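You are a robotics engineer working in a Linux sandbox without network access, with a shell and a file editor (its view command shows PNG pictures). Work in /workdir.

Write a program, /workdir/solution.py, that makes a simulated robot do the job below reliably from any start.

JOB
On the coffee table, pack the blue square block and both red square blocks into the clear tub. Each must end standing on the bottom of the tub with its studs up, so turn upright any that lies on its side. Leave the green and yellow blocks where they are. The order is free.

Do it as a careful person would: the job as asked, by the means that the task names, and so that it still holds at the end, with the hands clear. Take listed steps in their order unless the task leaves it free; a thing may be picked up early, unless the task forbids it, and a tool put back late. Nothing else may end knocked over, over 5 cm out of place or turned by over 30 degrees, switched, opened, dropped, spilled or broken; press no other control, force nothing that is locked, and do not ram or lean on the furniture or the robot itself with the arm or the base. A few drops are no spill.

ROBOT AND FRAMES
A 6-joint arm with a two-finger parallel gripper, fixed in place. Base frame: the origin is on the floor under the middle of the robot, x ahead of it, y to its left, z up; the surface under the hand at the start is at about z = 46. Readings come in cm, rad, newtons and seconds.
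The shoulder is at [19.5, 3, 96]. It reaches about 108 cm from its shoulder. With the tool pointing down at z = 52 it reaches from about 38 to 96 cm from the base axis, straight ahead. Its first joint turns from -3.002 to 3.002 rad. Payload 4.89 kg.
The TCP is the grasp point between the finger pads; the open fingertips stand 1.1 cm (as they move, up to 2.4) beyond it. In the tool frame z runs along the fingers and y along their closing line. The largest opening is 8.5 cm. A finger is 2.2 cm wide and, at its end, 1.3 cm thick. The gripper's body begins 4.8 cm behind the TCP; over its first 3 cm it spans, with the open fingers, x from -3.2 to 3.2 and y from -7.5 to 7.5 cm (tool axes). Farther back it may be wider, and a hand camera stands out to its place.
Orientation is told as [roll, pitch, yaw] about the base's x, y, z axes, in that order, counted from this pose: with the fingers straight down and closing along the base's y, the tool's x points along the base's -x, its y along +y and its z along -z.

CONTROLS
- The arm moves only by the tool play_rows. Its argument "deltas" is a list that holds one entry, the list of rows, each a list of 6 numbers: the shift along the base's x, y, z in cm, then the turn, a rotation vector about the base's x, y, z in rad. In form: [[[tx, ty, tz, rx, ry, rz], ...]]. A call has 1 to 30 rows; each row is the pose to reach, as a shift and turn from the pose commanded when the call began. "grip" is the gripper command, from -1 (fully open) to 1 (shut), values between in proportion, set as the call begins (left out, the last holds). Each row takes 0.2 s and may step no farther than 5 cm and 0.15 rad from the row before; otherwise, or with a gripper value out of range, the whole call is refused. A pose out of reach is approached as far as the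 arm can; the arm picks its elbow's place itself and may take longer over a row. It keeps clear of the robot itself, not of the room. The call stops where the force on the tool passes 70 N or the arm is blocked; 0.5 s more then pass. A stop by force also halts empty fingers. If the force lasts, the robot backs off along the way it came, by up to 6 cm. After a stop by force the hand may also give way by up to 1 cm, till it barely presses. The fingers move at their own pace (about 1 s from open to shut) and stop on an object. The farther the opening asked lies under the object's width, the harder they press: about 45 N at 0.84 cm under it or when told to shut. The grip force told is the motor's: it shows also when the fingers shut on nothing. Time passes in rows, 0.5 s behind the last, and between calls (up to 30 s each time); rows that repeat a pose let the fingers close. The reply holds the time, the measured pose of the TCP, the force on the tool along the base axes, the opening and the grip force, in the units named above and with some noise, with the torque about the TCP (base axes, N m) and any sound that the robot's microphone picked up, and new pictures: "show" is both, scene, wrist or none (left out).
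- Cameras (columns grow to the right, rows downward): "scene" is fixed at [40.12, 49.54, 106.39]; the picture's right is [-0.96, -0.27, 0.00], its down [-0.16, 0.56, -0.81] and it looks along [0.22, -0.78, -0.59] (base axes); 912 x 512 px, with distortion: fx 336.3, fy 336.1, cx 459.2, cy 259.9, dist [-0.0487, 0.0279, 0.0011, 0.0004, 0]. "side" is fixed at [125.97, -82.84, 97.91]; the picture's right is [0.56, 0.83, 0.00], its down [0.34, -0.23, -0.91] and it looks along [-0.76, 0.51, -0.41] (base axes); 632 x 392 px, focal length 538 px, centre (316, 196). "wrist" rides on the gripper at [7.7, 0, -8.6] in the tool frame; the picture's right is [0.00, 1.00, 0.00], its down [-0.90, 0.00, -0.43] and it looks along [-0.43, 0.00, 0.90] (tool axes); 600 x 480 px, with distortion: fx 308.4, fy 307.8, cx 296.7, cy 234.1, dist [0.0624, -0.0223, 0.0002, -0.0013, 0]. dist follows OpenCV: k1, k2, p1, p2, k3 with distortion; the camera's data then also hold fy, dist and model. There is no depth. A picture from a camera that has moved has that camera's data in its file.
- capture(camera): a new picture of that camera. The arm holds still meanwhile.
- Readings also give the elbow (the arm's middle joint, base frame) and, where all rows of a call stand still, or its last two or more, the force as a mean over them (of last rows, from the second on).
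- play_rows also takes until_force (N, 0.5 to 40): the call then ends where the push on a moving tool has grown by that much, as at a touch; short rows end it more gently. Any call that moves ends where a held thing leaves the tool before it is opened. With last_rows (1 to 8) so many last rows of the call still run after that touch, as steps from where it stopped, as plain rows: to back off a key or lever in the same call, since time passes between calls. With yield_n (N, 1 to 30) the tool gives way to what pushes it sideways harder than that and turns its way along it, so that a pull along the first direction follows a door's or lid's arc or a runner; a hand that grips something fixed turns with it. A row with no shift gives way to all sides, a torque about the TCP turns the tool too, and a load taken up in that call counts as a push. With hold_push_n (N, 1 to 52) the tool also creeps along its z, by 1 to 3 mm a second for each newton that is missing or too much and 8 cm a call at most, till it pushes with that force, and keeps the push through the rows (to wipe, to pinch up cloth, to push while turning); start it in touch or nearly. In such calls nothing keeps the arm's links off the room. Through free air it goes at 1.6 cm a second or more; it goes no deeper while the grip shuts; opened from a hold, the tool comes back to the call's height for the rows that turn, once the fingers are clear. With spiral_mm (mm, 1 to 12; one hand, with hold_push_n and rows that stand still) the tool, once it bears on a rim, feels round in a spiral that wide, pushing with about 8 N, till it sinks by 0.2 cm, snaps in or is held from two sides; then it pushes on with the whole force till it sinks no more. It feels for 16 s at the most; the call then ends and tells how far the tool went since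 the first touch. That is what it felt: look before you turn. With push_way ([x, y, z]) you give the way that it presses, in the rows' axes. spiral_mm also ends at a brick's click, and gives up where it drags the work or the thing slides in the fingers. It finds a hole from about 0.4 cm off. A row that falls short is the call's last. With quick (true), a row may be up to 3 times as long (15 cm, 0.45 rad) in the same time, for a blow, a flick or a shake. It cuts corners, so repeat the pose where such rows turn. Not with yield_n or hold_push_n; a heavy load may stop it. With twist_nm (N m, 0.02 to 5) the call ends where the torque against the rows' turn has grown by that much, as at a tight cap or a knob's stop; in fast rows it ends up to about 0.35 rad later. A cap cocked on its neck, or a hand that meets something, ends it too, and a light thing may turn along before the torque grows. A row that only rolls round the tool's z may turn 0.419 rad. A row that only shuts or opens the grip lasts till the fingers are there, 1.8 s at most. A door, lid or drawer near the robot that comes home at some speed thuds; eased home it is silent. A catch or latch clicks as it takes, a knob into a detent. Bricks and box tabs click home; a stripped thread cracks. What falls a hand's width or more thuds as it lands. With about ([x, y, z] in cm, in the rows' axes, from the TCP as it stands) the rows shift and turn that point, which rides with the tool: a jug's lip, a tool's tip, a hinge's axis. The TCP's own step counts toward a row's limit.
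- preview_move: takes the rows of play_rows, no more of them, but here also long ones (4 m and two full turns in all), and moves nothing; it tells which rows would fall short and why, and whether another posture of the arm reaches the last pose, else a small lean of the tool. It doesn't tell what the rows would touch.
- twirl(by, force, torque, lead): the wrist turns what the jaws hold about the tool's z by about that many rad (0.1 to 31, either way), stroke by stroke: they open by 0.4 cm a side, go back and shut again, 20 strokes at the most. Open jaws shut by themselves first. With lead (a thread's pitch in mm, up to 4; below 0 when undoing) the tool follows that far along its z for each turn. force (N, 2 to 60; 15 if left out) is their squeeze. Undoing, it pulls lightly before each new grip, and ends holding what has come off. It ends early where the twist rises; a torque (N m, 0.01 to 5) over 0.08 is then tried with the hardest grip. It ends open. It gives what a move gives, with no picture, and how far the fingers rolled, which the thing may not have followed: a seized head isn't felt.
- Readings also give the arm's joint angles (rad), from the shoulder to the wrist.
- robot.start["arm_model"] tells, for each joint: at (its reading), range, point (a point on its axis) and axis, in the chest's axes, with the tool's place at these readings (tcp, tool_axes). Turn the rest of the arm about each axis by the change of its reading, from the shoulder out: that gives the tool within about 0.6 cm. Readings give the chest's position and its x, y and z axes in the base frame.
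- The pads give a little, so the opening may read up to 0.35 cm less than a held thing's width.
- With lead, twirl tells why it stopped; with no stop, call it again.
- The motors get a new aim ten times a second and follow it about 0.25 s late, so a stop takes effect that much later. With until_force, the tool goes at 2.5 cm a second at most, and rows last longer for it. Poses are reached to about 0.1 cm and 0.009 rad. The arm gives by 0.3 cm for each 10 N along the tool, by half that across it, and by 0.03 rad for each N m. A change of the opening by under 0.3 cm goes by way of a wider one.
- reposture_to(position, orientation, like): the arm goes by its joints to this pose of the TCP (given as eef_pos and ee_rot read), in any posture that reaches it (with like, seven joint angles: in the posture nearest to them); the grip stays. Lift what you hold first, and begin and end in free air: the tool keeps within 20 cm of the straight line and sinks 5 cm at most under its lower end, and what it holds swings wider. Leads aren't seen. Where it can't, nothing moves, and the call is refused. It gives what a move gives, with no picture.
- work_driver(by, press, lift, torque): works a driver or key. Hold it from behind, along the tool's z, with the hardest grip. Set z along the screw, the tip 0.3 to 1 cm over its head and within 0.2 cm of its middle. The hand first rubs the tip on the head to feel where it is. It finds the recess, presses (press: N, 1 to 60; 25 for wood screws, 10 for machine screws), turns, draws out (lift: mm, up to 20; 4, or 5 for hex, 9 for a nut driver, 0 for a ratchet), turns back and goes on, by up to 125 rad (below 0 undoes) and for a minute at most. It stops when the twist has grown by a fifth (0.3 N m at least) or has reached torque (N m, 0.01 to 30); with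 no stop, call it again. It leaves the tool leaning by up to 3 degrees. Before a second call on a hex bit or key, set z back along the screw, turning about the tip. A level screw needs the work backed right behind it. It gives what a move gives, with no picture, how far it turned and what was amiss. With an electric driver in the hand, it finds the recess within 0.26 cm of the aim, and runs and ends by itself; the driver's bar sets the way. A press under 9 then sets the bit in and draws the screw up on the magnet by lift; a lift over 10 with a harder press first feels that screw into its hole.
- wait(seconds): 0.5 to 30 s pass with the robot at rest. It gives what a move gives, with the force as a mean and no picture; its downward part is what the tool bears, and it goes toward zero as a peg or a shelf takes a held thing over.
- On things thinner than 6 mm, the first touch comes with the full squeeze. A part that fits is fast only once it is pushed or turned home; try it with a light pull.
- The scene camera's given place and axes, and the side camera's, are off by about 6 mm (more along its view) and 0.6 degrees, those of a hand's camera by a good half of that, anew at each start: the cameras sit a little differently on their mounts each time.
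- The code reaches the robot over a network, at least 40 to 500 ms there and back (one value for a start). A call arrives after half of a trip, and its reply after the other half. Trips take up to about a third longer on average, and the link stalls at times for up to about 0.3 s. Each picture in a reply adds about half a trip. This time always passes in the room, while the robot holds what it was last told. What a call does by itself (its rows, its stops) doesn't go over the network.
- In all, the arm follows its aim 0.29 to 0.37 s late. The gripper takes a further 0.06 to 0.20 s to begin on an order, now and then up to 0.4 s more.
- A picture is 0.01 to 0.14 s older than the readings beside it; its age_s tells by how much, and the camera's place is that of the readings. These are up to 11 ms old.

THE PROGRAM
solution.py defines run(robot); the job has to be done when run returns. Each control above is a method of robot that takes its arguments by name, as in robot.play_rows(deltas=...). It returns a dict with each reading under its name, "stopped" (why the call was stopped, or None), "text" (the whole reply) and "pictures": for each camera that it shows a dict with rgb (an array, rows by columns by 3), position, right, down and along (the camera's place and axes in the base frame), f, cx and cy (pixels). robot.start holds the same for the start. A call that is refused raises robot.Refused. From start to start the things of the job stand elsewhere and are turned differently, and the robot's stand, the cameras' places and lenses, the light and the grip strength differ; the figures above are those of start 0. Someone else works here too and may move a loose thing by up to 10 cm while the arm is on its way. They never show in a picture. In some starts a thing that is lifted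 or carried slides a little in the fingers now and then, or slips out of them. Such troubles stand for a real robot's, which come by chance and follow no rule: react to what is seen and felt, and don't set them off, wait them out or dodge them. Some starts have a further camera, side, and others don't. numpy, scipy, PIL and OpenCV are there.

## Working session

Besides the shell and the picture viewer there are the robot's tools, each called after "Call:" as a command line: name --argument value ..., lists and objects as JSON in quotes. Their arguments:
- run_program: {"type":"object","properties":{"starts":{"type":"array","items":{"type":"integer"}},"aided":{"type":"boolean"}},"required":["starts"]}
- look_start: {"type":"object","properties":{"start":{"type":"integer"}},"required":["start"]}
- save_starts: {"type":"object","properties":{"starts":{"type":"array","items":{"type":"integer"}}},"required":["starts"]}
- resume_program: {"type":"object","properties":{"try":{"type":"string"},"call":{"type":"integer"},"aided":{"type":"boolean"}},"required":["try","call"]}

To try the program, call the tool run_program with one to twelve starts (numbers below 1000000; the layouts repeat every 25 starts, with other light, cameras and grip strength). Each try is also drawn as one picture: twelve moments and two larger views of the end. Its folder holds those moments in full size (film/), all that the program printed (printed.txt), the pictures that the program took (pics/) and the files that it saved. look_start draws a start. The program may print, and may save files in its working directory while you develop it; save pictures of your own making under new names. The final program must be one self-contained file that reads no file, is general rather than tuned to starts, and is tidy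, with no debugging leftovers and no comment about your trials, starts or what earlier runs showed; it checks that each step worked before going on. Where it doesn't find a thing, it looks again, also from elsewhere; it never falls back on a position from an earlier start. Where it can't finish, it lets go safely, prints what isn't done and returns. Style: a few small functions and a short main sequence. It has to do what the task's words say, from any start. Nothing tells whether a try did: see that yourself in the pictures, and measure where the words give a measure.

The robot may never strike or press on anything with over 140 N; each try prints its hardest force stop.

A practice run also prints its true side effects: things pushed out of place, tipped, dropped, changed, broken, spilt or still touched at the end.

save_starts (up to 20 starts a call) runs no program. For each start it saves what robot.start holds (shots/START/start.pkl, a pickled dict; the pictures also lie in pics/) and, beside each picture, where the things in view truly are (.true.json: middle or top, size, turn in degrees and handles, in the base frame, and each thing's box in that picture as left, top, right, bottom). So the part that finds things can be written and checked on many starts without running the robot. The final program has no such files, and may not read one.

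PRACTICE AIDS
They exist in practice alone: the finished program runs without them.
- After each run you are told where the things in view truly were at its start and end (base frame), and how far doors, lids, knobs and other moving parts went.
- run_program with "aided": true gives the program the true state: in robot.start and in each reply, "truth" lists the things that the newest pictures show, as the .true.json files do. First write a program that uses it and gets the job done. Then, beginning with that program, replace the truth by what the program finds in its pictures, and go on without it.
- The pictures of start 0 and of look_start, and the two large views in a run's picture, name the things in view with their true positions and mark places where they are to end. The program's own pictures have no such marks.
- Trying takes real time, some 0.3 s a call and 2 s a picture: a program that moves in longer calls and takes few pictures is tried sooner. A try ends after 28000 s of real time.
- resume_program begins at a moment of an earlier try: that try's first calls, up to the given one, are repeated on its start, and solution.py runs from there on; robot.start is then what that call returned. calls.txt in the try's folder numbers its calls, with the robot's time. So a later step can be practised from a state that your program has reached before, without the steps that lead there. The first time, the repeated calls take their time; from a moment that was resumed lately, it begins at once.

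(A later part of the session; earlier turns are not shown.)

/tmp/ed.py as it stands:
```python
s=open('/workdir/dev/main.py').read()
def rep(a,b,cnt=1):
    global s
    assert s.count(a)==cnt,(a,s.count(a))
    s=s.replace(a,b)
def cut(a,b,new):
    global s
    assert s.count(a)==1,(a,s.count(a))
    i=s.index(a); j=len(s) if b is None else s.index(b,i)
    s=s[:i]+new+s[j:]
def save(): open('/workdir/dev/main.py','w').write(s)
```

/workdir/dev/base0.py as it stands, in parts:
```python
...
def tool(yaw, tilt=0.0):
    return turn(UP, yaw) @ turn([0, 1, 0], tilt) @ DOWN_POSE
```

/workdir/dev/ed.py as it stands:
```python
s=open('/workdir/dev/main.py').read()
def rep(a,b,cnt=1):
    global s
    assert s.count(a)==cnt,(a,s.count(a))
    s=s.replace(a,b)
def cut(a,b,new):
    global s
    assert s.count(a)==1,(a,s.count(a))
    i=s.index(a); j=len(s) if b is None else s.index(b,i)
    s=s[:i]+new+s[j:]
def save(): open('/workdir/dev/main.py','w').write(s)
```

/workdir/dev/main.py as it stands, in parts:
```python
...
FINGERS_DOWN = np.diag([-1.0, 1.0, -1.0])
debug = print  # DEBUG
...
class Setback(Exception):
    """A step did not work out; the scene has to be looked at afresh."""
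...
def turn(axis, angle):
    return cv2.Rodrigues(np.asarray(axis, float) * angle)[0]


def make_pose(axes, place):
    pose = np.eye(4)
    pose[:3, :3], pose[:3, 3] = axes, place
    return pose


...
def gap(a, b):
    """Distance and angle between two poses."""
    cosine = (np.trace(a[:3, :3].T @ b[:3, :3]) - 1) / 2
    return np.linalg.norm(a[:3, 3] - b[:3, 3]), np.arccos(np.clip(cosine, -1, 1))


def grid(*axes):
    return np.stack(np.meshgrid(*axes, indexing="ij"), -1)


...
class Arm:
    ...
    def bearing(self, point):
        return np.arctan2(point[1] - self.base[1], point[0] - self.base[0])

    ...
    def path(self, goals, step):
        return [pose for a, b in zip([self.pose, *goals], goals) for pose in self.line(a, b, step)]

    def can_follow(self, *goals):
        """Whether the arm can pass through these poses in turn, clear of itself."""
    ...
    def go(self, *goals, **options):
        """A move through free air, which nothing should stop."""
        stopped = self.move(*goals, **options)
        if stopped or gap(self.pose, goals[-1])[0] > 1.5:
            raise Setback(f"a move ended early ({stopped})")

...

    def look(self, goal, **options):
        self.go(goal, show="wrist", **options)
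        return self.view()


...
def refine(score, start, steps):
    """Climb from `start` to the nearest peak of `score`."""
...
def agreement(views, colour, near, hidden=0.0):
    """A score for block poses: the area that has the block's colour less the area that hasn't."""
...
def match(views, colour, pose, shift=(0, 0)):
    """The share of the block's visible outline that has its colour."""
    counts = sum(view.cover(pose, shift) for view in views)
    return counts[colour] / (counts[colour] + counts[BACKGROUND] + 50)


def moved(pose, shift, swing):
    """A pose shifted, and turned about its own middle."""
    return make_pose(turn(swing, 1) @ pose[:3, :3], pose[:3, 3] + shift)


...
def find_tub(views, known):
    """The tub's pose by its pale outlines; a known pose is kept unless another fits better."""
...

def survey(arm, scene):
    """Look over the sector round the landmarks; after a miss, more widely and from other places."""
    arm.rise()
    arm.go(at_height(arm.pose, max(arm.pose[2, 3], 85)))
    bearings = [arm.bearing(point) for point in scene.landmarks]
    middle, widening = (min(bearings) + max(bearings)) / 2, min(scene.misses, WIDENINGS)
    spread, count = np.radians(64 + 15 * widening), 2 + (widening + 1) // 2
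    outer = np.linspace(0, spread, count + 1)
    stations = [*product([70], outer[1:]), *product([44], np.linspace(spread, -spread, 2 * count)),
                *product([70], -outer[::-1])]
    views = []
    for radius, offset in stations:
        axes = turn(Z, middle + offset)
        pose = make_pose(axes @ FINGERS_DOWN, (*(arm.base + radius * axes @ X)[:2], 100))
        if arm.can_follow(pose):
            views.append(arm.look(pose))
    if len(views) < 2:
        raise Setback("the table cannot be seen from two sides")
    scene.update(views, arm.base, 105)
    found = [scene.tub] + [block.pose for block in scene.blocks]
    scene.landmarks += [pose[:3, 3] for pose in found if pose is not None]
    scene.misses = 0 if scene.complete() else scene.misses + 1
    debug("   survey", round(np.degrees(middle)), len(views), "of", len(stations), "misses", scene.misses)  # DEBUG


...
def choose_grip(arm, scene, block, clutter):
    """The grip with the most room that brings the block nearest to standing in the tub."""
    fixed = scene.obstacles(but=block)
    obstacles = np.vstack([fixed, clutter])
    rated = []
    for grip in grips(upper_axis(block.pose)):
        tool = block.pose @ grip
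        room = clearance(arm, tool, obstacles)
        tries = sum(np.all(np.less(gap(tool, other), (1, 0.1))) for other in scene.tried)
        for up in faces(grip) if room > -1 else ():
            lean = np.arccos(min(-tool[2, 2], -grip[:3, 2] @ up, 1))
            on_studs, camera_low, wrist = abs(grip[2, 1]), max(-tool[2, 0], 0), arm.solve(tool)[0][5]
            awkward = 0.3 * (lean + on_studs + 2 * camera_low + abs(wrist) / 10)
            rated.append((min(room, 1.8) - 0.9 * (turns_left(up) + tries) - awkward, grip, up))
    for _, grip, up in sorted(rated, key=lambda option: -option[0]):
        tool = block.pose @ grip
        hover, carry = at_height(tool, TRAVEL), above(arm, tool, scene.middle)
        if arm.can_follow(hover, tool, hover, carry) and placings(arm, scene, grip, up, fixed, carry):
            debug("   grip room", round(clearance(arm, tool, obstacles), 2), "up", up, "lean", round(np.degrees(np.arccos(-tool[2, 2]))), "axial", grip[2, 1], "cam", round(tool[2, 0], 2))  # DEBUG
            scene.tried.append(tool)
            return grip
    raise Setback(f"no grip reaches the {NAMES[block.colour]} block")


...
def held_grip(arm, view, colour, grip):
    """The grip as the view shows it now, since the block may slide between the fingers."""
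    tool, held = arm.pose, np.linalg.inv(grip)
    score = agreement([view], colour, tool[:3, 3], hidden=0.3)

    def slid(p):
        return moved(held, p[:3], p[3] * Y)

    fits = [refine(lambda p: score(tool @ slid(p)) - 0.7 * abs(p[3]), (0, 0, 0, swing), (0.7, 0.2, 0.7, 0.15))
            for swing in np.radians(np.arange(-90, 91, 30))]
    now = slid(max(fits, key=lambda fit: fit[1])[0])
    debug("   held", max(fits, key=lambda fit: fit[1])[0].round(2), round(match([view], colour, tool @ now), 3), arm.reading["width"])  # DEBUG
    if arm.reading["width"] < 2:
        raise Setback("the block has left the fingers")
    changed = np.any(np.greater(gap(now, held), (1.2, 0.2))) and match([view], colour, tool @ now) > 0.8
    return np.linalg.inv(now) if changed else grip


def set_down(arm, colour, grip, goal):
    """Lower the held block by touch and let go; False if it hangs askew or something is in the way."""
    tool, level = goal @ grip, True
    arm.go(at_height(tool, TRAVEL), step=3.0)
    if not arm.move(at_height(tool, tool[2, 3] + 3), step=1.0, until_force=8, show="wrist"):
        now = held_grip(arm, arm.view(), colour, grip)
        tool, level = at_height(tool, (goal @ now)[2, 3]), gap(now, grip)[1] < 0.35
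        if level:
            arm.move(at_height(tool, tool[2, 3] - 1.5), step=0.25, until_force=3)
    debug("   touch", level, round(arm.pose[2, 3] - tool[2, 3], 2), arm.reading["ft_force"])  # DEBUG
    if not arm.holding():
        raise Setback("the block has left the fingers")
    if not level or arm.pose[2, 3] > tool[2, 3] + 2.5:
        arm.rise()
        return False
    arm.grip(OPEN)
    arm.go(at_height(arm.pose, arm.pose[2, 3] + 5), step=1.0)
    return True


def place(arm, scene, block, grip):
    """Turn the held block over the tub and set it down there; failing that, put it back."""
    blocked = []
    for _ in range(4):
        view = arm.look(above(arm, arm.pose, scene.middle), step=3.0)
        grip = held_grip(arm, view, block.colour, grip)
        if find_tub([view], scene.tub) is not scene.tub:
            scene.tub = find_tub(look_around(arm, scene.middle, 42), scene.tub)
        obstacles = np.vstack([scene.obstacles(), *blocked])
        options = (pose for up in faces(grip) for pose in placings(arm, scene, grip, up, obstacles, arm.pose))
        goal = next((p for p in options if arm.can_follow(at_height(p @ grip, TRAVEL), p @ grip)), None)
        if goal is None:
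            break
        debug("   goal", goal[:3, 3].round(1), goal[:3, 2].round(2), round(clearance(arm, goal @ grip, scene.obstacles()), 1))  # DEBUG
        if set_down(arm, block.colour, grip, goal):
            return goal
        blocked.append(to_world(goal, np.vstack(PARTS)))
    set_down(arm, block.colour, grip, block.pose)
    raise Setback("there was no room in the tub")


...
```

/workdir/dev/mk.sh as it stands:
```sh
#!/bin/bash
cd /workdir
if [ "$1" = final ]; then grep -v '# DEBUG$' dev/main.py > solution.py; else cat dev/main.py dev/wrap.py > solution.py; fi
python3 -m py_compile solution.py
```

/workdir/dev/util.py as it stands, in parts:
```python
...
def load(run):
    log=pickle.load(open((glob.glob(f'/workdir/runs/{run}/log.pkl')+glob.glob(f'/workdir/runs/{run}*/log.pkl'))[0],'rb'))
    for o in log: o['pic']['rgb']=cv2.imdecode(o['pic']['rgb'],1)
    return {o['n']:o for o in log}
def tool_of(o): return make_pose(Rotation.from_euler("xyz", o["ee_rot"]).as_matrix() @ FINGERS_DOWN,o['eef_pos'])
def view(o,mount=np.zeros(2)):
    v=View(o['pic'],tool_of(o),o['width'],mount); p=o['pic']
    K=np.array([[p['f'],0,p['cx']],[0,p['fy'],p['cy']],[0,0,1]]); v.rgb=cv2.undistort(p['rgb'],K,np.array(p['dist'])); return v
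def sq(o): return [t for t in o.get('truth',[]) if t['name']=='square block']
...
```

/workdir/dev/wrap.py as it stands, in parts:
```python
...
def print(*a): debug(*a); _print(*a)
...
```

```bash
cd /workdir/dev; cat > t21.py <<'EOF'
from util import *
from multiprocessing import Pool
H=pickle.load(open('held2.pkl','rb'))
def one(i):
    r,k,n,col,grip,shift,o=H[i]
    v=view(o,shift); tool=tool_of(o); held=np.linalg.inv(grip)
    t=min(sq(o),key=lambda t:np.linalg.norm(t['centre']-tool[:3,3]))
    if np.linalg.norm(t['centre']-tool[:3,3])>7: return None
    score=agreement([v],col,tool[:3,3],hidden=.3)
    def slid(p): return moved(held,p[:3],p[3]*Y)
    fits=[refine(lambda p:score(tool@slid(p))-.7*abs(p[3]),(0,0,0,a),(.7,.2,.7,.15)) for a in np.radians(np.arange(-90,91,30))]
    p,val=max(fits,key=lambda f:f[1])
    p0,val0=refine(lambda p:score(tool@slid([*p,0])),(0,0,0),(.7,.2,.7)); p0=np.r_[p0,0]
    def err(p):
        P=tool@slid(p); return np.linalg.norm(P[:3,3]-t['centre']), np.degrees(np.arccos(np.clip(P[2,2],-1,1)))-t['tilt']
    return dict(r=r,k=k,col=col,ax=abs(grip[2,1])>.5,nom=err(np.zeros(4)),best=err(p),flat=err(p0),p=p,p0=p0,gain=val-val0,gain0=val0-score(tool@held),m=match([v],col,tool@held),m0=match([v],col,tool@slid(p0)),m1=match([v],col,tool@slid(p)),z=tool[2,3],fits=fits)
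R=[x for x in Pool(2).map(one,range(len(H)),4) if x]; pickle.dump(R,open('heldfit.pkl','wb'))
EOF
time OMP_NUM_THREADS=1 timeout 570 python3 t21.py; cat > t22.py <<'EOF'
import pickle,numpy as np
R=pickle.load(open('heldfit.pkl','rb')); print(len(R))
for x in sorted(R,key=lambda x:x['gain']):
    if abs(x['p'][3])>.2 or abs(x['nom'][1])>11:
        print(x['r'][:3],x['r'][9:],x['k'],'col',x['col'],'ax',int(x['ax']),'nom',np.round(x['nom'],1),'best',np.round(x['best'],1),'sw',round(np.degrees(x['p'][3])),'gain',round(x['gain'],2),'m',round(x['m'],3),round(x['m0'],3),round(x['m1'],3),'FALSE' if abs(x['best'][1])>abs(x['nom'][1])+3 else '')
EOF
python3 t22.py | head -90
```

```text
478
016 71 22 col 1 ax 0 nom [ 0.1 -0.8] best [ 1.  20.5] sw 21 gain -0.7 m 0.993 0.993 0.995 FALSE
016 71 24 col 1 ax 0 nom [ 0.1 -0. ] best [  1.  -18.4] sw 24 gain -0.46 m 0.991 0.994 0.995 FALSE
016 71 27 col 1 ax 0 nom [ 0.2 -0.2] best [  1.1 -17.8] sw 24 gain -0.26 m 0.991 0.992 0.994 FALSE
009 27 82 col 1 ax 0 nom [  1.5 -13.6] best [0.7 6.5] sw 20 gain 0.08 m 0.867 0.984 0.972 
016 121 24 col 1 ax 0 nom [ 0.3 -2. ] best [ 0.5 19.8] sw -22 gain 0.1 m 0.957 0.982 0.985 FALSE
009 109 60 col 1 ax 0 nom [0.2 0.1] best [  1.2 -18.2] sw -18 gain 0.3 m 0.932 0.975 0.974 FALSE
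016 96 24 col 1 ax 0 nom [ 0.1 -0.8] best [ 1.  18.5] sw -19 gain 0.34 m 0.941 0.991 0.993 FALSE
016 146 23 col 1 ax 0 nom [0.3 0.4] best [ 0.5 18.4] sw -18 gain 0.37 m 0.964 0.988 0.989 FALSE
010 112 24 col 1 ax 0 nom [ 0.9 -5.2] best [  0.5 -18.4] sw 13 gain 0.42 m 0.967 0.978 0.98 FALSE
016 96 119 col 1 ax 0 nom [ 0.3 -0. ] best [  1.3 -11.2] sw -35 gain 0.45 m 0.92 0.986 0.963 FALSE
011 112 22 col 1 ax 0 nom [ 0.9 -3.6] best [  0.4 -15.1] sw 12 gain 0.47 m 0.979 0.973 0.975 FALSE
009 51 277 col 1 ax 0 nom [0.8 1.8] best [  0.6 -14.6] sw -16 gain 0.48 m 0.932 0.972 0.975 FALSE
010 112 26 col 1 ax 0 nom [ 1.3 -7.8] best [0.8 9.9] sw 18 gain 0.54 m 0.96 0.977 0.978 
016 121 86 col 1 ax 0 nom [  2.3 -14.2] best [ 0.4 -4. ] sw 10 gain 0.54 m 0.647 0.969 0.976 
010 112 23 col 1 ax 0 nom [ 0.9 -6.2] best [  0.6 -18.8] sw 13 gain 0.54 m 0.973 0.985 0.985 FALSE
016 121 88 col 1 ax 0 nom [  2.3 -14.3] best [ 0.4 -1. ] sw 14 gain 0.57 m 0.662 0.96 0.971 
011 112 24 col 1 ax 0 nom [ 1.4 -7.7] best [  0.9 -27.9] sw 20 gain 0.6 m 0.949 0.96 0.964 FALSE
011 54 27 col 1 ax 0 nom [ 1.7 -7.4] best [0.9 7.1] sw 14 gain 0.63 m 0.964 0.972 0.975 
011 112 23 col 1 ax 0 nom [ 1.2 -5.9] best [  0.6 -20. ] sw 14 gain 0.65 m 0.971 0.982 0.984 FALSE
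010 54 25 col 1 ax 0 nom [ 1.2 -3. ] best [  1.  -18.9] sw 16 gain 0.77 m 0.977 0.988 0.98 FALSE
016 46 24 col 1 ax 0 nom [0.2 0.1] best [ 1.1 16. ] sw -16 gain 0.82 m 0.94 0.991 0.993 FALSE
009 54 153 col 1 ax 0 nom [ 0.7 -3.6] best [  1.5 -18. ] sw -14 gain 0.91 m 0.963 0.993 0.996 FALSE
009 27 84 col 1 ax 0 nom [  1.9 -16.1] best [0.4 4.2] sw 20 gain 0.93 m 0.797 0.968 0.978 
009 27 83 col 1 ax 0 nom [  1.8 -16.1] best [ 0.2 -3.2] sw 13 gain 1.0 m 0.819 0.972 0.991 
010 8 51 col 2 ax 0 nom [  2.6 -30.6] best [ 0.6 -0.4] sw 30 gain 1.11 m 0.724 0.923 0.949 
011 112 44 col 2 ax 0 nom [  1.1 -13.4] best [ 0.3 -2.3] sw 12 gain 1.16 m 0.771 0.979 0.984 
016 46 23 col 1 ax 0 nom [ 0.1 -0.3] best [  1.4 -31. ] sw 43 gain 1.23 m 0.926 0.982 0.997 FALSE
009 27 87 col 1 ax 0 nom [  1.9 -17. ] best [ 0.2 -3.3] sw 14 gain 1.23 m 0.809 0.982 0.99 
010 54 99 col 1 ax 0 nom [  3.3 -36.9] best [ 0.8 -1.4] sw 36 gain 1.24 m 0.828 0.946 0.981 
010 54 80 col 1 ax 0 nom [  2.3 -38.8] best [ 0.7 -2.4] sw 36 gain 1.31 m 0.83 0.958 0.991 
011 54 25 col 1 ax 0 nom [ 1.1 -5.5] best [  0.9 -18.6] sw 13 gain 1.32 m 0.982 0.972 0.977 FALSE
009 28 66 col 2 ax 0 nom [  2.5 -25. ] best [0.3 0.1] sw 25 gain 1.38 m 0.7 0.962 0.987 
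010 54 27 col 1 ax 0 nom [ 2.4 -7.8] best [0.7 3.9] sw -12 gain 1.39 m 0.907 0.963 0.976 
009 54 63 col 1 ax 0 nom [  2.8 -12.2] best [0.7 4.6] sw -17 gain 1.44 m 0.717 0.96 0.989 
010 8 53 col 2 ax 0 nom [  2.7 -33.9] best [ 0.4 -1. ] sw 33 gain 1.53 m 0.711 0.934 0.984 
010 28 172 col 1 ax 0 nom [  3.5 -41.6] best [ 0.2 -1.3] sw 40 gain 1.6 m 0.719 0.924 0.981 
009 28 64 col 2 ax 0 nom [  2.5 -25.1] best [ 0.1 -0.8] sw 24 gain 1.62 m 0.723 0.952 0.977 
016 146 22 col 1 ax 0 nom [ 0.3 -0.3] best [  0.9 -20.8] sw 53 gain 1.63 m 0.947 0.952 0.985 FALSE
016 96 23 col 1 ax 0 nom [ 0.1 -0.6] best [  1.2 -32.3] sw 41 gain 1.64 m 0.94 0.981 0.99 FALSE
010 112 62 col 1 ax 0 nom [ 0.1 -4.2] best [ 1.3 57.4] sw -63 gain 1.71 m 0.844 0.934 0.962 FALSE
009 54 65 col 1 ax 0 nom [  3.  -19.8] best [ 0.5 -1.4] sw -21 gain 1.71 m 0.715 0.951 0.98 
010 54 101 col 1 ax 0 nom [  3.3 -37.7] best [ 0.6 -1. ] sw 37 gain 1.77 m 0.784 0.947 0.989 
010 51 77 col 1 ax 0 nom [  1.9 -25.2] best [0.2 1.4] sw -27 gain 1.84 m 0.638 0.956 0.981 
010 28 134 col 1 ax 0 nom [  3.6 -38.8] best [ 0.2 -1. ] sw 38 gain 1.84 m 0.721 0.92 0.986 
016 121 23 col 1 ax 0 nom [ 0.3 -2.3] best [  1.2 -32.9] sw 43 gain 1.85 m 0.92 0.948 0.971 FALSE
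009 112 77 col 1 ax 0 nom [  4.2 -38.9] best [ 0.3 -1.4] sw 37 gain 1.92 m 0.755 0.912 0.986 
010 51 74 col 1 ax 0 nom [  2.  -25.5] best [ 0.3 -2.5] sw -23 gain 1.95 m 0.681 0.962 0.989 
010 8 70 col 2 ax 0 nom [  2.9 -47.7] best [ 0.6 -2.2] sw 46 gain 2.01 m 0.791 0.954 0.991 
010 51 93 col 1 ax 0 nom [  3.1 -42.8] best [ 0.2 -2.5] sw 40 gain 2.03 m 0.824 0.925 0.985 
010 28 40 col 2 ax 0 nom [  4.6 -51.2] best [ 0.3 -2.2] sw 49 gain 2.04 m 0.64 0.955 0.993 
010 28 42 col 2 ax 0 nom [  4.7 -54.4] best [ 0.3 -0.4] sw 54 gain 2.06 m 0.629 0.949 0.994 
010 28 174 col 1 ax 0 nom [  3.5 -44.1] best [ 0.4 -0.5] sw 44 gain 2.11 m 0.702 0.934 0.988 
010 8 107 col 2 ax 0 nom [  2.9 -33.9] best [ 0.5 -1.6] sw 32 gain 2.11 m 0.737 0.936 0.991 
010 28 153 col 1 ax 0 nom [  2.7 -28.2] best [ 0.3 -0.7] sw 28 gain 2.13 m 0.821 0.945 0.984 
010 28 115 col 1 ax 0 nom [  5.1 -61.9] best [ 0.5 -2.5] sw 59 gain 2.15 m 0.561 0.907 0.986 
010 28 136 col 1 ax 0 nom [  3.6 -39.2] best [ 0.3 -1. ] sw 38 gain 2.17 m 0.732 0.93 0.988 
011 28 41 col 2 ax 0 nom [  2.4 -39. ] best [ 0.3 -0.8] sw 38 gain 2.23 m 0.745 0.929 0.988 
010 8 109 col 2 ax 0 nom [  2.9 -34.2] best [ 0.7 -0.8] sw 33 gain 2.24 m 0.733 0.94 0.991 
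010 54 82 col 1 ax 0 nom [  2.4 -42.3] best [ 0.6 -1.7] sw 41 gain 2.3 m 0.838 0.95 0.993 
010 28 59 col 2 ax 0 nom [  3.1 -46.7] best [ 0.3 -2.3] sw 44 gain 2.3 m 0.773 0.929 0.992 
010 51 95 col 1 ax 0 nom [  3.1 -43.3] best [ 0.2 -1.5] sw 42 gain 2.31 m 0.805 0.924 0.989 
011 28 43 col 2 ax 0 nom [  2.3 -38.9] best [ 0.3 -1.3] sw 38 gain 2.34 m 0.745 0.934 0.989 
009 28 104 col 1 ax 0 nom [  3.6 -51.7] best [ 0.3 -3. ] sw 49 gain 2.35 m 0.742 0.909 0.99 
009 112 79 col 1 ax 0 nom [  4.1 -38.5] best [ 0.3 -0.1] sw 38 gain 2.36 m 0.742 0.902 0.986 
016 3 42 col 2 ax 0 nom [  1.9 -37.1] best [ 0.2 -0.2] sw 37 gain 2.51 m 0.745 0.949 0.989 
010 28 117 col 1 ax 0 nom [  5.2 -65.7] best [ 0.5 -1.8] sw 64 gain 2.54 m 0.514 0.89 0.976 
010 28 155 col 1 ax 0 nom [  2.9 -30.9] best [ 0.3 -0.3] sw 31 gain 2.54 m 0.792 0.934 0.992 
010 8 91 col 2 ax 0 nom [  2.1 -36.4] best [0.6 0.1] sw 36 gain 2.59 m 0.812 0.939 0.989 
010 8 89 col 2 ax 0 nom [  2.1 -36.8] best [ 0.6 -1.1] sw 36 gain 2.59 m 0.806 0.937 0.991 
010 28 78 col 2 ax 0 nom [  4.  -51.7] best [ 0.4 -1.4] sw 50 gain 2.68 m 0.651 0.937 0.992 
010 28 61 col 2 ax 0 nom [  3.2 -48.1] best [ 0.4 -0.9] sw 47 gain 2.88 m 0.741 0.937 0.995 
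016 3 44 col 2 ax 0 nom [  2.1 -41. ] best [ 0.1 -0.9] sw 40 gain 2.93 m 0.754 0.942 0.993 
010 28 80 col 2 ax 0 nom [  4.  -52.4] best [ 0.4 -1.8] sw 51 gain 3.06 m 0.648 0.931 0.994 
010 8 72 col 2 ax 0 nom [  2.9 -48. ] best [ 0.6 -1.9] sw 46 gain 3.08 m 0.713 0.923 0.982 
016 146 87 col 1 ax 0 nom [0.2 0.5] best [ 2.1 28.4] sw 28 gain 3.24 m 0.949 0.971 0.936 FALSE
009 28 106 col 1 ax 0 nom [  3.6 -51.8] best [ 0.4 -1.5] sw 50 gain 3.25 m 0.702 0.926 0.992 
010 8 127 col 2 ax 0 nom [  2.1 -47.3] best [ 0.6 -1.5] sw 46 gain 3.53 m 0.797 0.941 0.992 
010 8 125 col 2 ax 0 nom [  2.1 -47.3] best [ 0.6 -2.1] sw 45 gain 3.62 m 0.807 0.934 0.995 
real	3m22.681s
user	6m21.294s
sys	0m10.544s
```

```bash
cd /workdir/dev; cat > t23.py <<'EOF'
import pickle,numpy as np
R=pickle.load(open('heldfit.pkl','rb'))
for th in (1.1,.93,.9,.88):
    E=[]
    for x in R:
        ch=(np.linalg.norm(x['p'][:3])>1.2 or abs(x['p'][3])>.2) and x['m1']>.8 and x['m']<th
        E.append(np.abs(x['best'] if ch else x['nom']))
    E=np.array(E); print(th,'tilt>12',(E[:,1]>12).sum(),'tilt>20',(E[:,1]>20).sum(),'pos>1.5',(E[:,0]>1.5).sum(),E.max(0).round(1))
for x in R:
    if x['m']>.88 and (x['nom'][0]>1.2 or abs(x['nom'][1])>8): print(x['r'],x['k'],np.round(x['nom'],1),np.round(x['best'],1),round(x['m'],3))
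print('low m, no change:',[(x['r'][:3],x['r'][9:],x['k'],round(float(x['m']),2),round(x['best'][1])) for x in R if x['m']<.9 and x['nom'][0]<.5 and abs(x['nom'][1])<5])
EOF
python3 t23.py; cd ..; python3 - <<'EOF'
import sys; sys.path.insert(0,'/workdir/dev')
from util import *
L=load('016_start46')
print([(n,round(np.degrees(np.arctan2(o['eef_pos'][1],o['eef_pos'][0]-6))),round(np.hypot(o['eef_pos'][1],o['eef_pos'][0]-6))) for n,o in L.items() if o['eef_pos'][2]>99])
st=pickle.load(open('shots/46/start.pkl','rb')); print(st.keys()); print(st['text'][:1500] if 'text' in st else '')
EOF
```

```text
1.1 tilt>12 23 tilt>20 8 pos>1.5 4 [ 2.1 57.4]
0.93 tilt>12 3 tilt>20 3 pos>1.5 5 [ 1.7 57.4]
0.9 tilt>12 1 tilt>20 1 pos>1.5 6 [ 2.4 57.4]
0.88 tilt>12 1 tilt>20 1 pos>1.5 7 [ 2.4 57.4]
009_start27 81 [  0.9 -10.9] [ 0.2 -2.6] 0.959
009_start51 220 [1.2 1.6] [ 0.1 -2.7] 0.919
009_start51 375 [1.3 0.8] [ 0.3 -2. ] 0.938
009_start54 154 [ 1.2 -5.9] [ 0.5 -0.4] 0.988
009_start54 155 [ 1.5 -7.6] [ 0.4 -3.2] 0.946
009_start54 157 [1.5 7.8] [ 0.5 -1.6] 0.976
010_start112 26 [ 1.3 -7.8] [0.8 9.9] 0.96
010_start3 40 [ 0.5 -9.7] [ 0.2 -0.5] 0.91
010_start3 42 [ 0.5 -8.4] [ 0.2 -0.3] 0.902
010_start54 24 [ 1.2 -3.1] [ 1.5 -7.8] 0.965
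010_start54 25 [ 1.2 -3. ] [  1.  -18.9] 0.977
010_start54 27 [ 2.4 -7.8] [0.7 3.9] 0.907
010_start54 62 [ 1.6 -1.3] [ 0.7 -1.4] 0.953
010_start54 64 [ 1.5 -1.3] [ 0.5 -1.3] 0.896
011_start112 24 [ 1.4 -7.7] [  0.9 -27.9] 0.949
011_start112 26 [ 1.5 -7.7] [0.3 0.9] 0.959
011_start54 27 [ 1.7 -7.4] [0.9 7.1] 0.964
016_start21 16 [ 1.3 -0.6] [0.2 0.9] 0.956
016_start21 18 [ 1.5 -0.7] [ 0.2 -0. ] 0.937
low m, no change: [('009', '103', 45, 0.89, 0), ('009', '103', 47, 0.86, 1), ('009', '57', 43, 0.84, 0), ('009', '57', 45, 0.8, 0), ('010', '112', 62, 0.84, 57), ('010', '28', 98, 0.86, 5), ('010', '28', 193, 0.88, 7), ('010', '4', 42, 0.87, -2), ('010', '79', 42, 0.84, 1), ('011', '8', 53, 0.88, 0), ('016', '121', 44, 0.9, 0), ('016', '146', 83, 0.89, -1), ('016', '146', 84, 0.9, -3), ('016', '146', 85, 0.9, -3), ('016', '146', 91, 0.89, -6), ('016', '146', 92, 0.89, -3), ('016', '146', 93, 0.89, -2), ('016', '146', 94, 0.9, -2), ('016', '21', 37, 0.9, 2), ('016', '21', 71, 0.89, -7)]
[(2, 143, 70), (3, 175, 70), (4, 111, 70), (6, 131, 70), (7, 157, 70), (9, 78, 70), (10, 105, 70), (34, 123, 70), (35, 155, 70), (36, 111, 44), (37, 73, 44), (38, 36, 44), (39, -2, 44), (40, -2, 70), (41, 29, 70), (42, 61, 70), (43, 92, 70)]
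dict_keys(['stopped', 'text', 't', 'eef_pos', 'ee_rot', 'ft_force', 'ft_torque', 'width', 'grip_force', 'joint angles', 'elbow', 'chest position', 'chest axes', 'pictures', 'arm_model'])
t: 0.0
eef_pos: [-11.59, 46.78, 73.68]
ee_rot: [0.0, 0.0, 0.0]
ft_force: [0.4, 0.4, -0.3]
ft_torque: [0.0, 0.01, 0.0]
width: 8.53
grip_force: 0.0
joint angles: [1.66, 0.513, 0.0, 2.171, 2.684, 1.571, 1.66]
elbow: [3.55, 20.81, 133.05]
chest position: [-0.0, -0.01, 95.99]
chest axes: [[1.0, 0.0, 0.0], [0.0, 1.0, 0.0], [0.0, 0.0, 1.0]]
```

```bash
cd /workdir; cp dev/main.py dev/main_v6.py; cat > /tmp/e3.py <<'EOF'
exec(open('/workdir/dev/ed.py').read())
rep('''def grid(*axes):
''','''def alike(a, b, distance, angle):
    return np.all(np.less(gap(a, b), (distance, angle)))


def grid(*axes):
''')
rep('''np.all(np.less(gap(tool, other), (1, 0.1)))''','''alike(tool, other, 1, 0.1)''')
rep('''    def look(self, goal, **options):
        self.go(goal, show="wrist", **options)
''','''    def look(self, *goals, **options):
        self.go(*goals, show="wrist", **options)
''')
rep('''def survey(arm, scene):
''','''def orbit(arm, radius, bearing):
    """Poses that swing the hand round the base to a high place from which it looks down."""
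    here = arm.pose[:3, 3]
    start = np.hypot(*(here - arm.base)[:2]), arm.bearing(here)
    steps = np.linspace(start, (radius, bearing), 2 + int(abs(bearing - start[1]) / 0.8))[1:]
    return [make_pose(turn(Z, b) @ FINGERS_DOWN, (*(arm.base + r * turn(Z, b) @ X)[:2], 100))
            for r, b in steps]


def survey(arm, scene):
''')
rep('''        axes = turn(Z, middle + offset)
        pose = make_pose(axes @ FINGERS_DOWN, (*(arm.base + radius * axes @ X)[:2], 100))
        if arm.can_follow(pose):
            views.append(arm.look(pose))
''','''        poses = orbit(arm, radius, np.clip(middle + offset, *arm.limits[0]))
        if arm.can_follow(*poses):
            views.append(arm.look(*poses))
''')
cut('''    tool, held = arm.pose, np.linalg.inv(grip)
    score''','''def set_down(''','''    tool, held = arm.pose, np.linalg.inv(grip)
    if arm.reading["width"] < 2:
        raise Setback("the block has left the fingers")
    debug("   still", round(match([view], colour, tool @ held), 3))  # DEBUG
    if match([view], colour, tool @ held) > 0.9:
        return grip
    score = agreement([view], colour, tool[:3, 3], hidden=0.3)

    def slid(p):
        return moved(held, p[:3], p[3] * Y)

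    def rate(p):
        return score(tool @ slid(p)) - 0.7 * abs(p[3])

    fits = [refine(rate, (0, 0, 0, swing), (0.7, 0.2, 0.7, 0.15)) for swing in np.radians(range(-90, 91, 30))]
    now = slid(max(fits, key=lambda fit: fit[1])[0])
    debug("   held", max(fits, key=lambda fit: fit[1])[0].round(2), round(match([view], colour, tool @ now), 3), arm.reading["width"])  # DEBUG
    changed = not alike(now, held, 1.2, 0.2) and match([view], colour, tool @ now) > 0.8
    return np.linalg.inv(now) if changed else grip


''')
rep('''        if find_tub([view], scene.tub) is not scene.tub:
''','''        if not alike(find_tub([view], scene.tub), scene.tub, 1, 0.04):
''')
save()
EOF
python3 /tmp/e3.py; dev/mk.sh; grep -n "def survey" -A28 dev/main.py
```

```text
596:def survey(arm, scene):
597-    """Look over the sector round the landmarks; after a miss, more widely and from other places."""
598-    arm.rise()
599-    arm.go(at_height(arm.pose, max(arm.pose[2, 3], 85)))
600-    bearings = [arm.bearing(point) for point in scene.landmarks]
601-    middle, widening = (min(bearings) + max(bearings)) / 2, min(scene.misses, WIDENINGS)
602-    spread, count = np.radians(64 + 15 * widening), 2 + (widening + 1) // 2
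603-    outer = np.linspace(0, spread, count + 1)
604-    stations = [*product([70], outer[1:]), *product([44], np.linspace(spread, -spread, 2 * count)),
605-                *product([70], -outer[::-1])]
606-    views = []
607-    for radius, offset in stations:
608-        poses = orbit(arm, radius, np.clip(middle + offset, *arm.limits[0]))
609-        if arm.can_follow(*poses):
610-            views.append(arm.look(*poses))
611-    if len(views) < 2:
612-        raise Setback("the table cannot be seen from two sides")
613-    scene.update(views, arm.base, 105)
614-    found = [scene.tub] + [block.pose for block in scene.blocks]
615-    scene.landmarks += [pose[:3, 3] for pose in found if pose is not None]
616-    scene.misses = 0 if scene.complete() else scene.misses + 1
617-    debug("   survey", round(np.degrees(middle)), len(views), "of", len(stations), "misses", scene.misses)  # DEBUG
618-
619-
620-# ---------------------------------------------------------------- planning
621-
622-def clearance(arm, tool, obstacles):
623-    """Room round the open hand and the arm at this pose, all the way up from it."""
624-    if not (arm.reaches(tool) and arm.reaches(at_height(tool, TRAVEL))):
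```

```bash
cd /workdir; sed -i 's/np.clip(middle + offset, \*arm.limits\[0\])/middle + offset/' dev/main.py; dev/mk.sh; grep -n "poses = orbit" solution.py
```

```text
608:        poses = orbit(arm, radius, middle + offset)
```

Call:
run_program --starts '[46,71,171,196,221,246,133,158,28,10]' --aided true

```text
start 46: the program ran to its end; ended at 382 s after 148 calls; force stops 0; side effects: none; picture: runs/017_start46/film.png
truly, at the start (base frame, cm): square block middle [31.7, 86.0, 49.3], turned -152.0 degrees; tub top [-1.5, 52.5, 46.4], turned -134.0 degrees; square block middle [43.9, 67.0, 49.3], turned 159.0 degrees; square block middle [5.4, 92.9, 48.9], turned 14.0 degrees; table tub middle [-1.5, 52.5, 53.1], turned -134.0 degrees
truly, at the end (base frame, cm): square block middle [15.3, 48.2, 49.3], turned -111.0 degrees; tub top [-1.5, 52.5, 46.4], turned -134.0 degrees; square block middle [-7.1, 57.4, 49.3], turned -89.0 degrees; square block middle [-2.6, 40.4, 49.3], turned 46.0 degrees; one-stud block middle [29.8, 69.3, 52.9], turned 177.0 degrees; two-stud block middle [22.1, 72.0, 48.9], turned -154.0 degrees; table tub middle [-1.5, 52.5, 53.1], turned -134.0 degrees; one-stud block middle [16.3, 72.1, 47.6], turned -160.0 degrees; two-stud block middle [28.2, 69.4, 48.9], turned 177.0 degrees; square block middle [21.4, 87.0, 48.9], turned -149.0 degrees
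truly, parts that move: grey notebook cover turns from 0 (shut) to 178 (open) degrees: -0 at the start, -0 to -0 on the way, -0 at the end
Looking again: the block is no longer where it was
All three blocks stand in the tub, studs up.
real 461 cpu 47

start 71: the program ran to its end; ended at 365 s after 145 calls; force stops 0; side effects: none; picture: runs/017_start71/film.png
truly, at the start (base frame, cm): square block middle [31.7, 86.0, 49.3], turned -152.0 degrees; tub top [-1.5, 52.5, 46.4], turned -134.0 degrees; square block middle [43.9, 67.0, 49.3], turned 159.0 degrees; square block middle [5.4, 92.9, 48.9], turned 14.0 degrees; table tub middle [-1.5, 52.5, 53.1], turned -134.0 degrees
truly, at the end (base frame, cm): square block middle [15.5, 48.8, 49.3], turned -111.0 degrees; tub top [-1.5, 52.5, 46.4], turned -134.0 degrees; square block middle [-7.0, 58.1, 49.3], turned -89.0 degrees; square block middle [-2.5, 41.2, 49.3], turned 46.0 degrees; one-stud block middle [29.8, 69.3, 52.9], turned 177.0 degrees; two-stud block middle [22.1, 72.0, 48.9], turned -154.0 degrees; one-stud block middle [16.3, 72.1, 47.6], turned -160.0 degrees; table tub middle [-1.5, 52.5, 53.1], turned -134.0 degrees; two-stud block middle [28.2, 69.4, 48.9], turned 177.0 degrees; square block middle [21.4, 87.0, 48.9], turned -149.0 degrees
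truly, parts that move: grey notebook cover turns from 0 (shut) to 178 (open) degrees: -0 at the start, -0 to -0 on the way, -0 at the end
Looking again: the block is no longer where it was
All three blocks stand in the tub, studs up.
real 454 cpu 44

start 171: the program ran to its end; ended at 333 s after 126 calls; force stops 0; side effects: none; picture: runs/017_start171/film.png
truly, at the start (base frame, cm): square block middle [31.7, 86.0, 49.3], turned -152.0 degrees; tub top [-1.5, 52.5, 46.4], turned -134.0 degrees; square block middle [43.9, 67.0, 49.3], turned 159.0 degrees; square block middle [5.4, 92.9, 48.9], turned 14.0 degrees; table tub middle [-1.5, 52.5, 53.1], turned -134.0 degrees
truly, at the end (base frame, cm): square block middle [8.9, 42.0, 49.3], turned -134.0 degrees; tub top [-1.5, 52.5, 46.4], turned -134.0 degrees; square block middle [-8.1, 45.9, 49.3], turned 137.0 degrees; square block middle [-12.8, 62.8, 49.3], turned 46.0 degrees; table tub middle [-1.5, 52.5, 53.1], turned -134.0 degrees
truly, parts that move: grey notebook cover turns from 0 (shut) to 178 (open) degrees: -0 at the start, -0 to -0 on the way, -0 at the end
All three blocks stand in the tub, studs up.
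real 393 cpu 38

start 196: the program ran to its end; ended at 938 s after 457 calls; force stops 0; side effects: none; picture: runs/017_start196/film.png
truly, at the start (base frame, cm): square block middle [31.7, 86.0, 49.3], turned -152.0 degrees; tub top [-1.5, 52.5, 46.4], turned -134.0 degrees; square block middle [43.9, 67.0, 49.3], turned 159.0 degrees; square block middle [5.4, 92.9, 48.9], turned 14.0 degrees; one-stud block middle [29.8, 69.3, 52.9], turned 177.0 degrees; two-stud block middle [22.1, 72.0, 48.9], turned -154.0 degrees; two-stud block middle [28.2, 69.4, 48.9], turned 177.0 degrees; one-stud block middle [16.3, 72.1, 47.6], turned -160.0 degrees; table tub middle [-1.5, 52.5, 53.1], turned -134.0 degrees; square block middle [21.4, 87.0, 48.9], turned -149.0 degrees; square block middle [47.2, 42.8, 48.9], turned -141.0 degrees
truly, at the end (base frame, cm): square block middle [9.1, 42.2, 49.3], turned -134.0 degrees; tub top [-1.5, 52.5, 46.4], turned -134.0 degrees; square block middle [-14.0, 50.8, 49.3], turned 136.0 degrees; square block middle [-1.6, 89.3, 48.9], turned 13.0 degrees; square block middle [21.4, 87.0, 48.9], turned -149.0 degrees; one-stud block middle [16.3, 72.1, 47.6], turned -160.0 degrees; two-stud block middle [22.1, 72.0, 48.9], turned -154.0 degrees; table tub middle [-1.5, 52.5, 53.1], turned -134.0 degrees; one-stud block middle [29.8, 69.3, 52.9], turned 177.0 degrees; two-stud block middle [28.2, 69.4, 48.9], turned 177.0 degrees
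truly, parts that move: grey notebook cover turns from 0 (shut) to 178 (open) degrees: -0 at the start, -0 to -0 on the way, -0 at the end
Looking again: the block is no longer where it was
Looking again: no grip reaches the red block
Looking again: no grip reaches the red block
Looking again: no grip reaches the red block
Looking again: no grip reaches the red block
Looking again: no grip reaches the red block
Looking again: no grip reaches the red block
Looking again: no grip reaches the red block
Looking again: no grip reaches the red block
Looking again: no grip reaches the red block
Looking again: no grip reaches the red block
Looking again: no grip reaches the red block
Looking again: no grip reaches the red block
Looking again: no grip reaches the red block
Looking again: no grip reaches the red block
Looking again: no grip reaches the red block
Looking again: no grip reaches the red block
Looking again: no grip reaches the red block
Looking again: no grip reaches the red block
Looking again: no grip reaches the red block
Looking again: no grip reaches the red block
Looking again: no grip reaches the red block
Looking again: no grip reaches the red block
Looking again: no grip reaches the red block
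Looking again: no grip reaches the red block
Looking again: no grip reaches the red block
Looking again: no grip reaches the red block
Looking again: no grip reaches the red block
Looking again: no grip reaches the red block
Looking again: no grip reaches the red block
Looking again: no grip reaches the red block
Looking again: no grip reaches the red block
Not seen standing in the tub: a red block
real 1184 cpu 109

start 221: the program ran to its end; ended at 1034 s after 449 calls; force stops 0; side effects: table redx2 tipped; picture: runs/017_start221/film.png
truly, at the start (base frame, cm): square block middle [31.7, 86.0, 49.3], turned -152.0 degrees; tub top [-1.5, 52.5, 46.4], turned -134.0 degrees; square block middle [43.9, 67.0, 49.3], turned 159.0 degrees; square block middle [5.4, 92.9, 48.9], turned 15.0 degrees; table tub middle [-1.5, 52.5, 53.1], turned -134.0 degrees; one-stud block middle [16.3, 72.1, 47.6], turned -160.0 degrees
truly, at the end (base frame, cm): square block middle [3.0, 35.8, 49.3], turned -134.0 degrees; tub top [-1.5, 52.5, 46.4], turned -134.0 degrees; square block middle [15.9, 48.6, 49.3], turned -112.0 degrees; square block middle [33.7, 96.0, 49.3], turned 140.0 degrees; square block middle [21.3, 87.0, 48.9], turned -149.0 degrees; one-stud block middle [29.8, 69.3, 52.9], turned 177.0 degrees; two-stud block middle [28.2, 69.4, 48.9], turned 177.0 degrees; two-stud block middle [22.1, 72.1, 48.9], turned -154.0 degrees; one-stud block middle [16.3, 72.1, 47.6], turned -160.0 degrees
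truly, parts that move: grey notebook cover turns from 0 (shut) to 178 (open) degrees: -0 at the start, -0 to -0 on the way, -0 at the end
Looking again: the block is no longer where it was
Looking again: a move ended early (stopped in row 10: the held thing left the tool; the commanded pose is now the measured one)
Looking again: a move ended early (stopped in row 12: the held thing left the tool; the commanded pose is now the measured one)
Looking again: no grip reaches the red block
Looking again: no grip reaches the red block
Looking again: no grip reaches the red block
Looking again: no grip reaches the red block
Looking again: no grip reaches the red block
Looking again: no grip reaches the red block
Looking again: no grip reaches the red block
Looking again: no grip reaches the red block
Looking again: no grip reaches the red block
Looking again: no grip reaches the red block
Looking again: no grip reaches the red block
Looking again: no grip reaches the red block
Looking again: no grip reaches the red block
Looking again: no grip reaches the red block
Looking again: no grip reaches the red block
Looking again: no grip reaches the red block
Looking again: no grip reaches the red block
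Looking again: no grip reaches the red block
Looking again: no grip reaches the red block
Looking again: no grip reaches the red block
Looking again: no grip reaches the red block
Looking again: no grip reaches the red block
Looking again: no grip reaches the red block
Looking again: no grip reaches the red block
Looking again: no grip reaches the red block
Looking again: no grip reaches the red block
Looking again: no grip reaches the red block
Looking again: no grip reaches the red block
Looking again: no grip reaches the red block
Not seen standing in the tub: a red block
real 1233 cpu 116

start 246: the program ran to its end; ended at 367 s after 130 calls; force stops 0; side effects: none; picture: runs/017_start246/film.png
truly, at the start (base frame, cm): square block middle [31.7, 86.0, 49.3], turned -152.0 degrees; tub top [-1.5, 52.5, 46.4], turned -134.0 degrees; square block middle [43.9, 67.0, 49.3], turned 159.0 degrees; square block middle [5.4, 92.9, 48.9], turned 14.0 degrees; square block middle [47.2, 42.8, 48.9], turned -141.0 degrees; white magazine cover middle [39.8, 8.0, 46.4], turned to -0.0 degrees (shut 0.0, open 178.0); magazine middle [39.8, 8.0, 46.2], turned -168.0 degrees; eraser middle [66.8, 32.6, 47.7], turned -173.0 degrees; grey notebook cover middle [65.3, 39.1, 46.9], turned to -0.0 degrees (shut 0.0, open 178.0); notebook middle [65.3, 39.1, 46.4], turned -166.0 degrees
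truly, at the end (base frame, cm): square block middle [9.3, 41.7, 49.3], turned -134.0 degrees; tub top [-1.5, 52.5, 46.4], turned -134.0 degrees; square block middle [-7.9, 45.9, 49.3], turned 136.0 degrees; square block middle [-12.6, 62.7, 49.3], turned 47.0 degrees; table tub middle [-1.5, 52.5, 53.1], turned -134.0 degrees
truly, parts that move: white magazine cover turns from 0 (shut) to 178 (open) degrees: -0 at the start, -0 to -0 on the way, -0 at the end; grey notebook cover turns from 0 (shut) to 178 (open) degrees: -0 at the start, -0 to -0 on the way, -0 at the end
All three blocks stand in the tub, studs up.
real 453 cpu 41

start 133: the program ran to its end; ended at 287 s after 106 calls; force stops 0; side effects: none; picture: runs/017_start133/film.png
truly, at the start (base frame, cm): square block middle [86.0, -31.7, 49.3], turned 118.0 degrees; tub top [56.6, 8.5, 46.4], turned -49.0 degrees; square block middle [67.0, -43.9, 49.3], turned 69.0 degrees; square block middle [93.8, -11.4, 48.9], turned 154.0 degrees; one-stud block middle [72.1, -16.3, 47.6], turned 110.0 degrees; table tub middle [56.6, 8.5, 53.1], turned -49.0 degrees; two-stud block middle [72.0, -22.1, 48.9], turned 116.0 degrees; one-stud block middle [69.3, -29.8, 52.9], turned 87.0 degrees; two-stud block middle [69.4, -28.2, 48.9], turned 87.0 degrees; square block middle [87.0, -21.4, 48.9], turned 121.0 degrees
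truly, at the end (base frame, cm): square block middle [45.1, -1.1, 49.3], turned 130.0 degrees; tub top [56.6, 8.5, 46.4], turned -49.0 degrees; square block middle [50.8, 15.6, 49.3], turned 41.0 degrees; square block middle [67.8, 18.7, 49.3], turned 131.0 degrees; table tub middle [56.6, 8.5, 53.1], turned -49.0 degrees
truly, parts that move: grey notebook cover turns from 0 (shut) to 178 (open) degrees: -0 at the start, -0 to -0 on the way, -0 at the end
All three blocks stand in the tub, studs up.
real 371 cpu 32

start 158: the program ran to its end; ended at 345 s after 138 calls; force stops 0; side effects: none; picture: runs/017_start158/film.png
truly, at the start (base frame, cm): square block middle [86.0, -31.7, 49.3], turned 118.0 degrees; tub top [56.6, 8.5, 46.4], turned -49.0 degrees; square block middle [67.0, -43.9, 49.3], turned 69.0 degrees; square block middle [93.8, -11.4, 48.9], turned 154.0 degrees; square block middle [42.8, -47.2, 48.9], turned 129.0 degrees; one-stud block middle [69.3, -29.8, 52.9], turned 87.0 degrees; two-stud block middle [69.4, -28.2, 48.9], turned 87.0 degrees; two-stud block middle [72.0, -22.1, 48.9], turned 116.0 degrees; grey notebook cover middle [39.1, -65.3, 46.9], turned to -0.0 degrees (shut 0.0, open 178.0); notebook middle [39.1, -65.3, 46.4], turned 104.0 degrees; eraser middle [32.6, -66.8, 47.7], turned 97.0 degrees; one-stud block middle [72.1, -16.3, 47.6], turned 110.0 degrees
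truly, at the end (base frame, cm): square block middle [44.4, -1.5, 49.3], turned 131.0 degrees; tub top [56.6, 8.5, 46.4], turned -49.0 degrees; square block middle [49.7, 15.6, 49.3], turned 40.0 degrees; square block middle [67.4, 18.0, 49.3], turned 130.0 degrees; table tub middle [56.6, 8.5, 53.1], turned -49.0 degrees
truly, parts that move: grey notebook cover turns from 0 (shut) to 178 (open) degrees: -0 at the start, -0 to -0 on the way, -0 at the end
All three blocks stand in the tub, studs up.
real 449 cpu 44

start 28: the program ran to its end; ended at 484 s after 179 calls; force stops 0; side effects: none; picture: runs/017_start28/film.png
truly, at the start (base frame, cm): square block middle [74.1, -13.0, 49.3], turned -152.0 degrees; tub top [42.6, -47.7, 46.4], turned -138.0 degrees; square block middle [86.4, -32.0, 49.3], turned 159.0 degrees; square block middle [52.8, 1.8, 48.9], turned -178.0 degrees; table tub middle [42.6, -47.7, 53.1], turned -138.0 degrees; one-stud block middle [58.7, -26.9, 47.6], turned -160.0 degrees; two-stud block middle [64.5, -26.9, 48.9], turned -154.0 degrees; near table drawer middle [45.9, -48.7, 34.7], slid to 0.0 (shut 0.0, open 32.0); one-stud block middle [72.2, -29.6, 52.9], turned 177.0 degrees; two-stud block middle [70.6, -29.5, 48.9], turned 177.0 degrees
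truly, at the end (base frame, cm): square block middle [25.4, -42.7, 49.3], turned 110.0 degrees; tub top [42.6, -47.7, 46.4], turned -138.0 degrees; square block middle [35.8, -53.6, 49.3], turned 132.0 degrees; square block middle [52.6, -58.6, 49.3], turned 132.0 degrees; table tub middle [42.6, -47.7, 53.1], turned -138.0 degrees
truly, parts that move: near table drawer slides from 0 (shut) to 320 (open) mm: 0 at the start, 0 to 0 on the way, 0 at the end; white magazine cover turns from 0 (shut) to 178 (open) degrees: -0 at the start, -0 to -0 on the way, -0 at the end; grey notebook cover turns from 0 (shut) to 178 (open) degrees: -0 at the start, -0 to -0 on the way, -0 at the end
Looking again: the block is no longer where it was
All three blocks stand in the tub, studs up.
real 572 cpu 60

start 10: the program ran to its end; ended at 286 s after 103 calls; force stops 0; side effects: none; picture: runs/017_start10/film.png
truly, at the start (base frame, cm): square block middle [74.1, -13.0, 49.3], turned -152.0 degrees; tub top [42.6, -47.7, 46.4], turned -138.0 degrees; square block middle [86.4, -32.0, 49.3], turned 159.0 degrees; square block middle [51.9, -2.1, 48.9], turned -52.0 degrees; table tub middle [42.6, -47.7, 53.1], turned -138.0 degrees
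truly, at the end (base frame, cm): square block middle [25.3, -42.5, 49.3], turned 110.0 degrees; tub top [42.6, -47.7, 46.4], turned -138.0 degrees; square block middle [38.8, -30.2, 49.3], turned 20.0 degrees; square block middle [52.4, -58.6, 49.3], turned -47.0 degrees; table tub middle [42.6, -47.7, 53.1], turned -138.0 degrees
truly, parts that move: white magazine cover turns from 0 (shut) to 178 (open) degrees: -0 at the start, -0 to -0 on the way, -0 at the end; grey notebook cover turns from 0 (shut) to 178 (open) degrees: -0 at the start, -0 to -0 on the way, -0 at the end
All three blocks stand in the tub, studs up.
real 341 cpu 31
```

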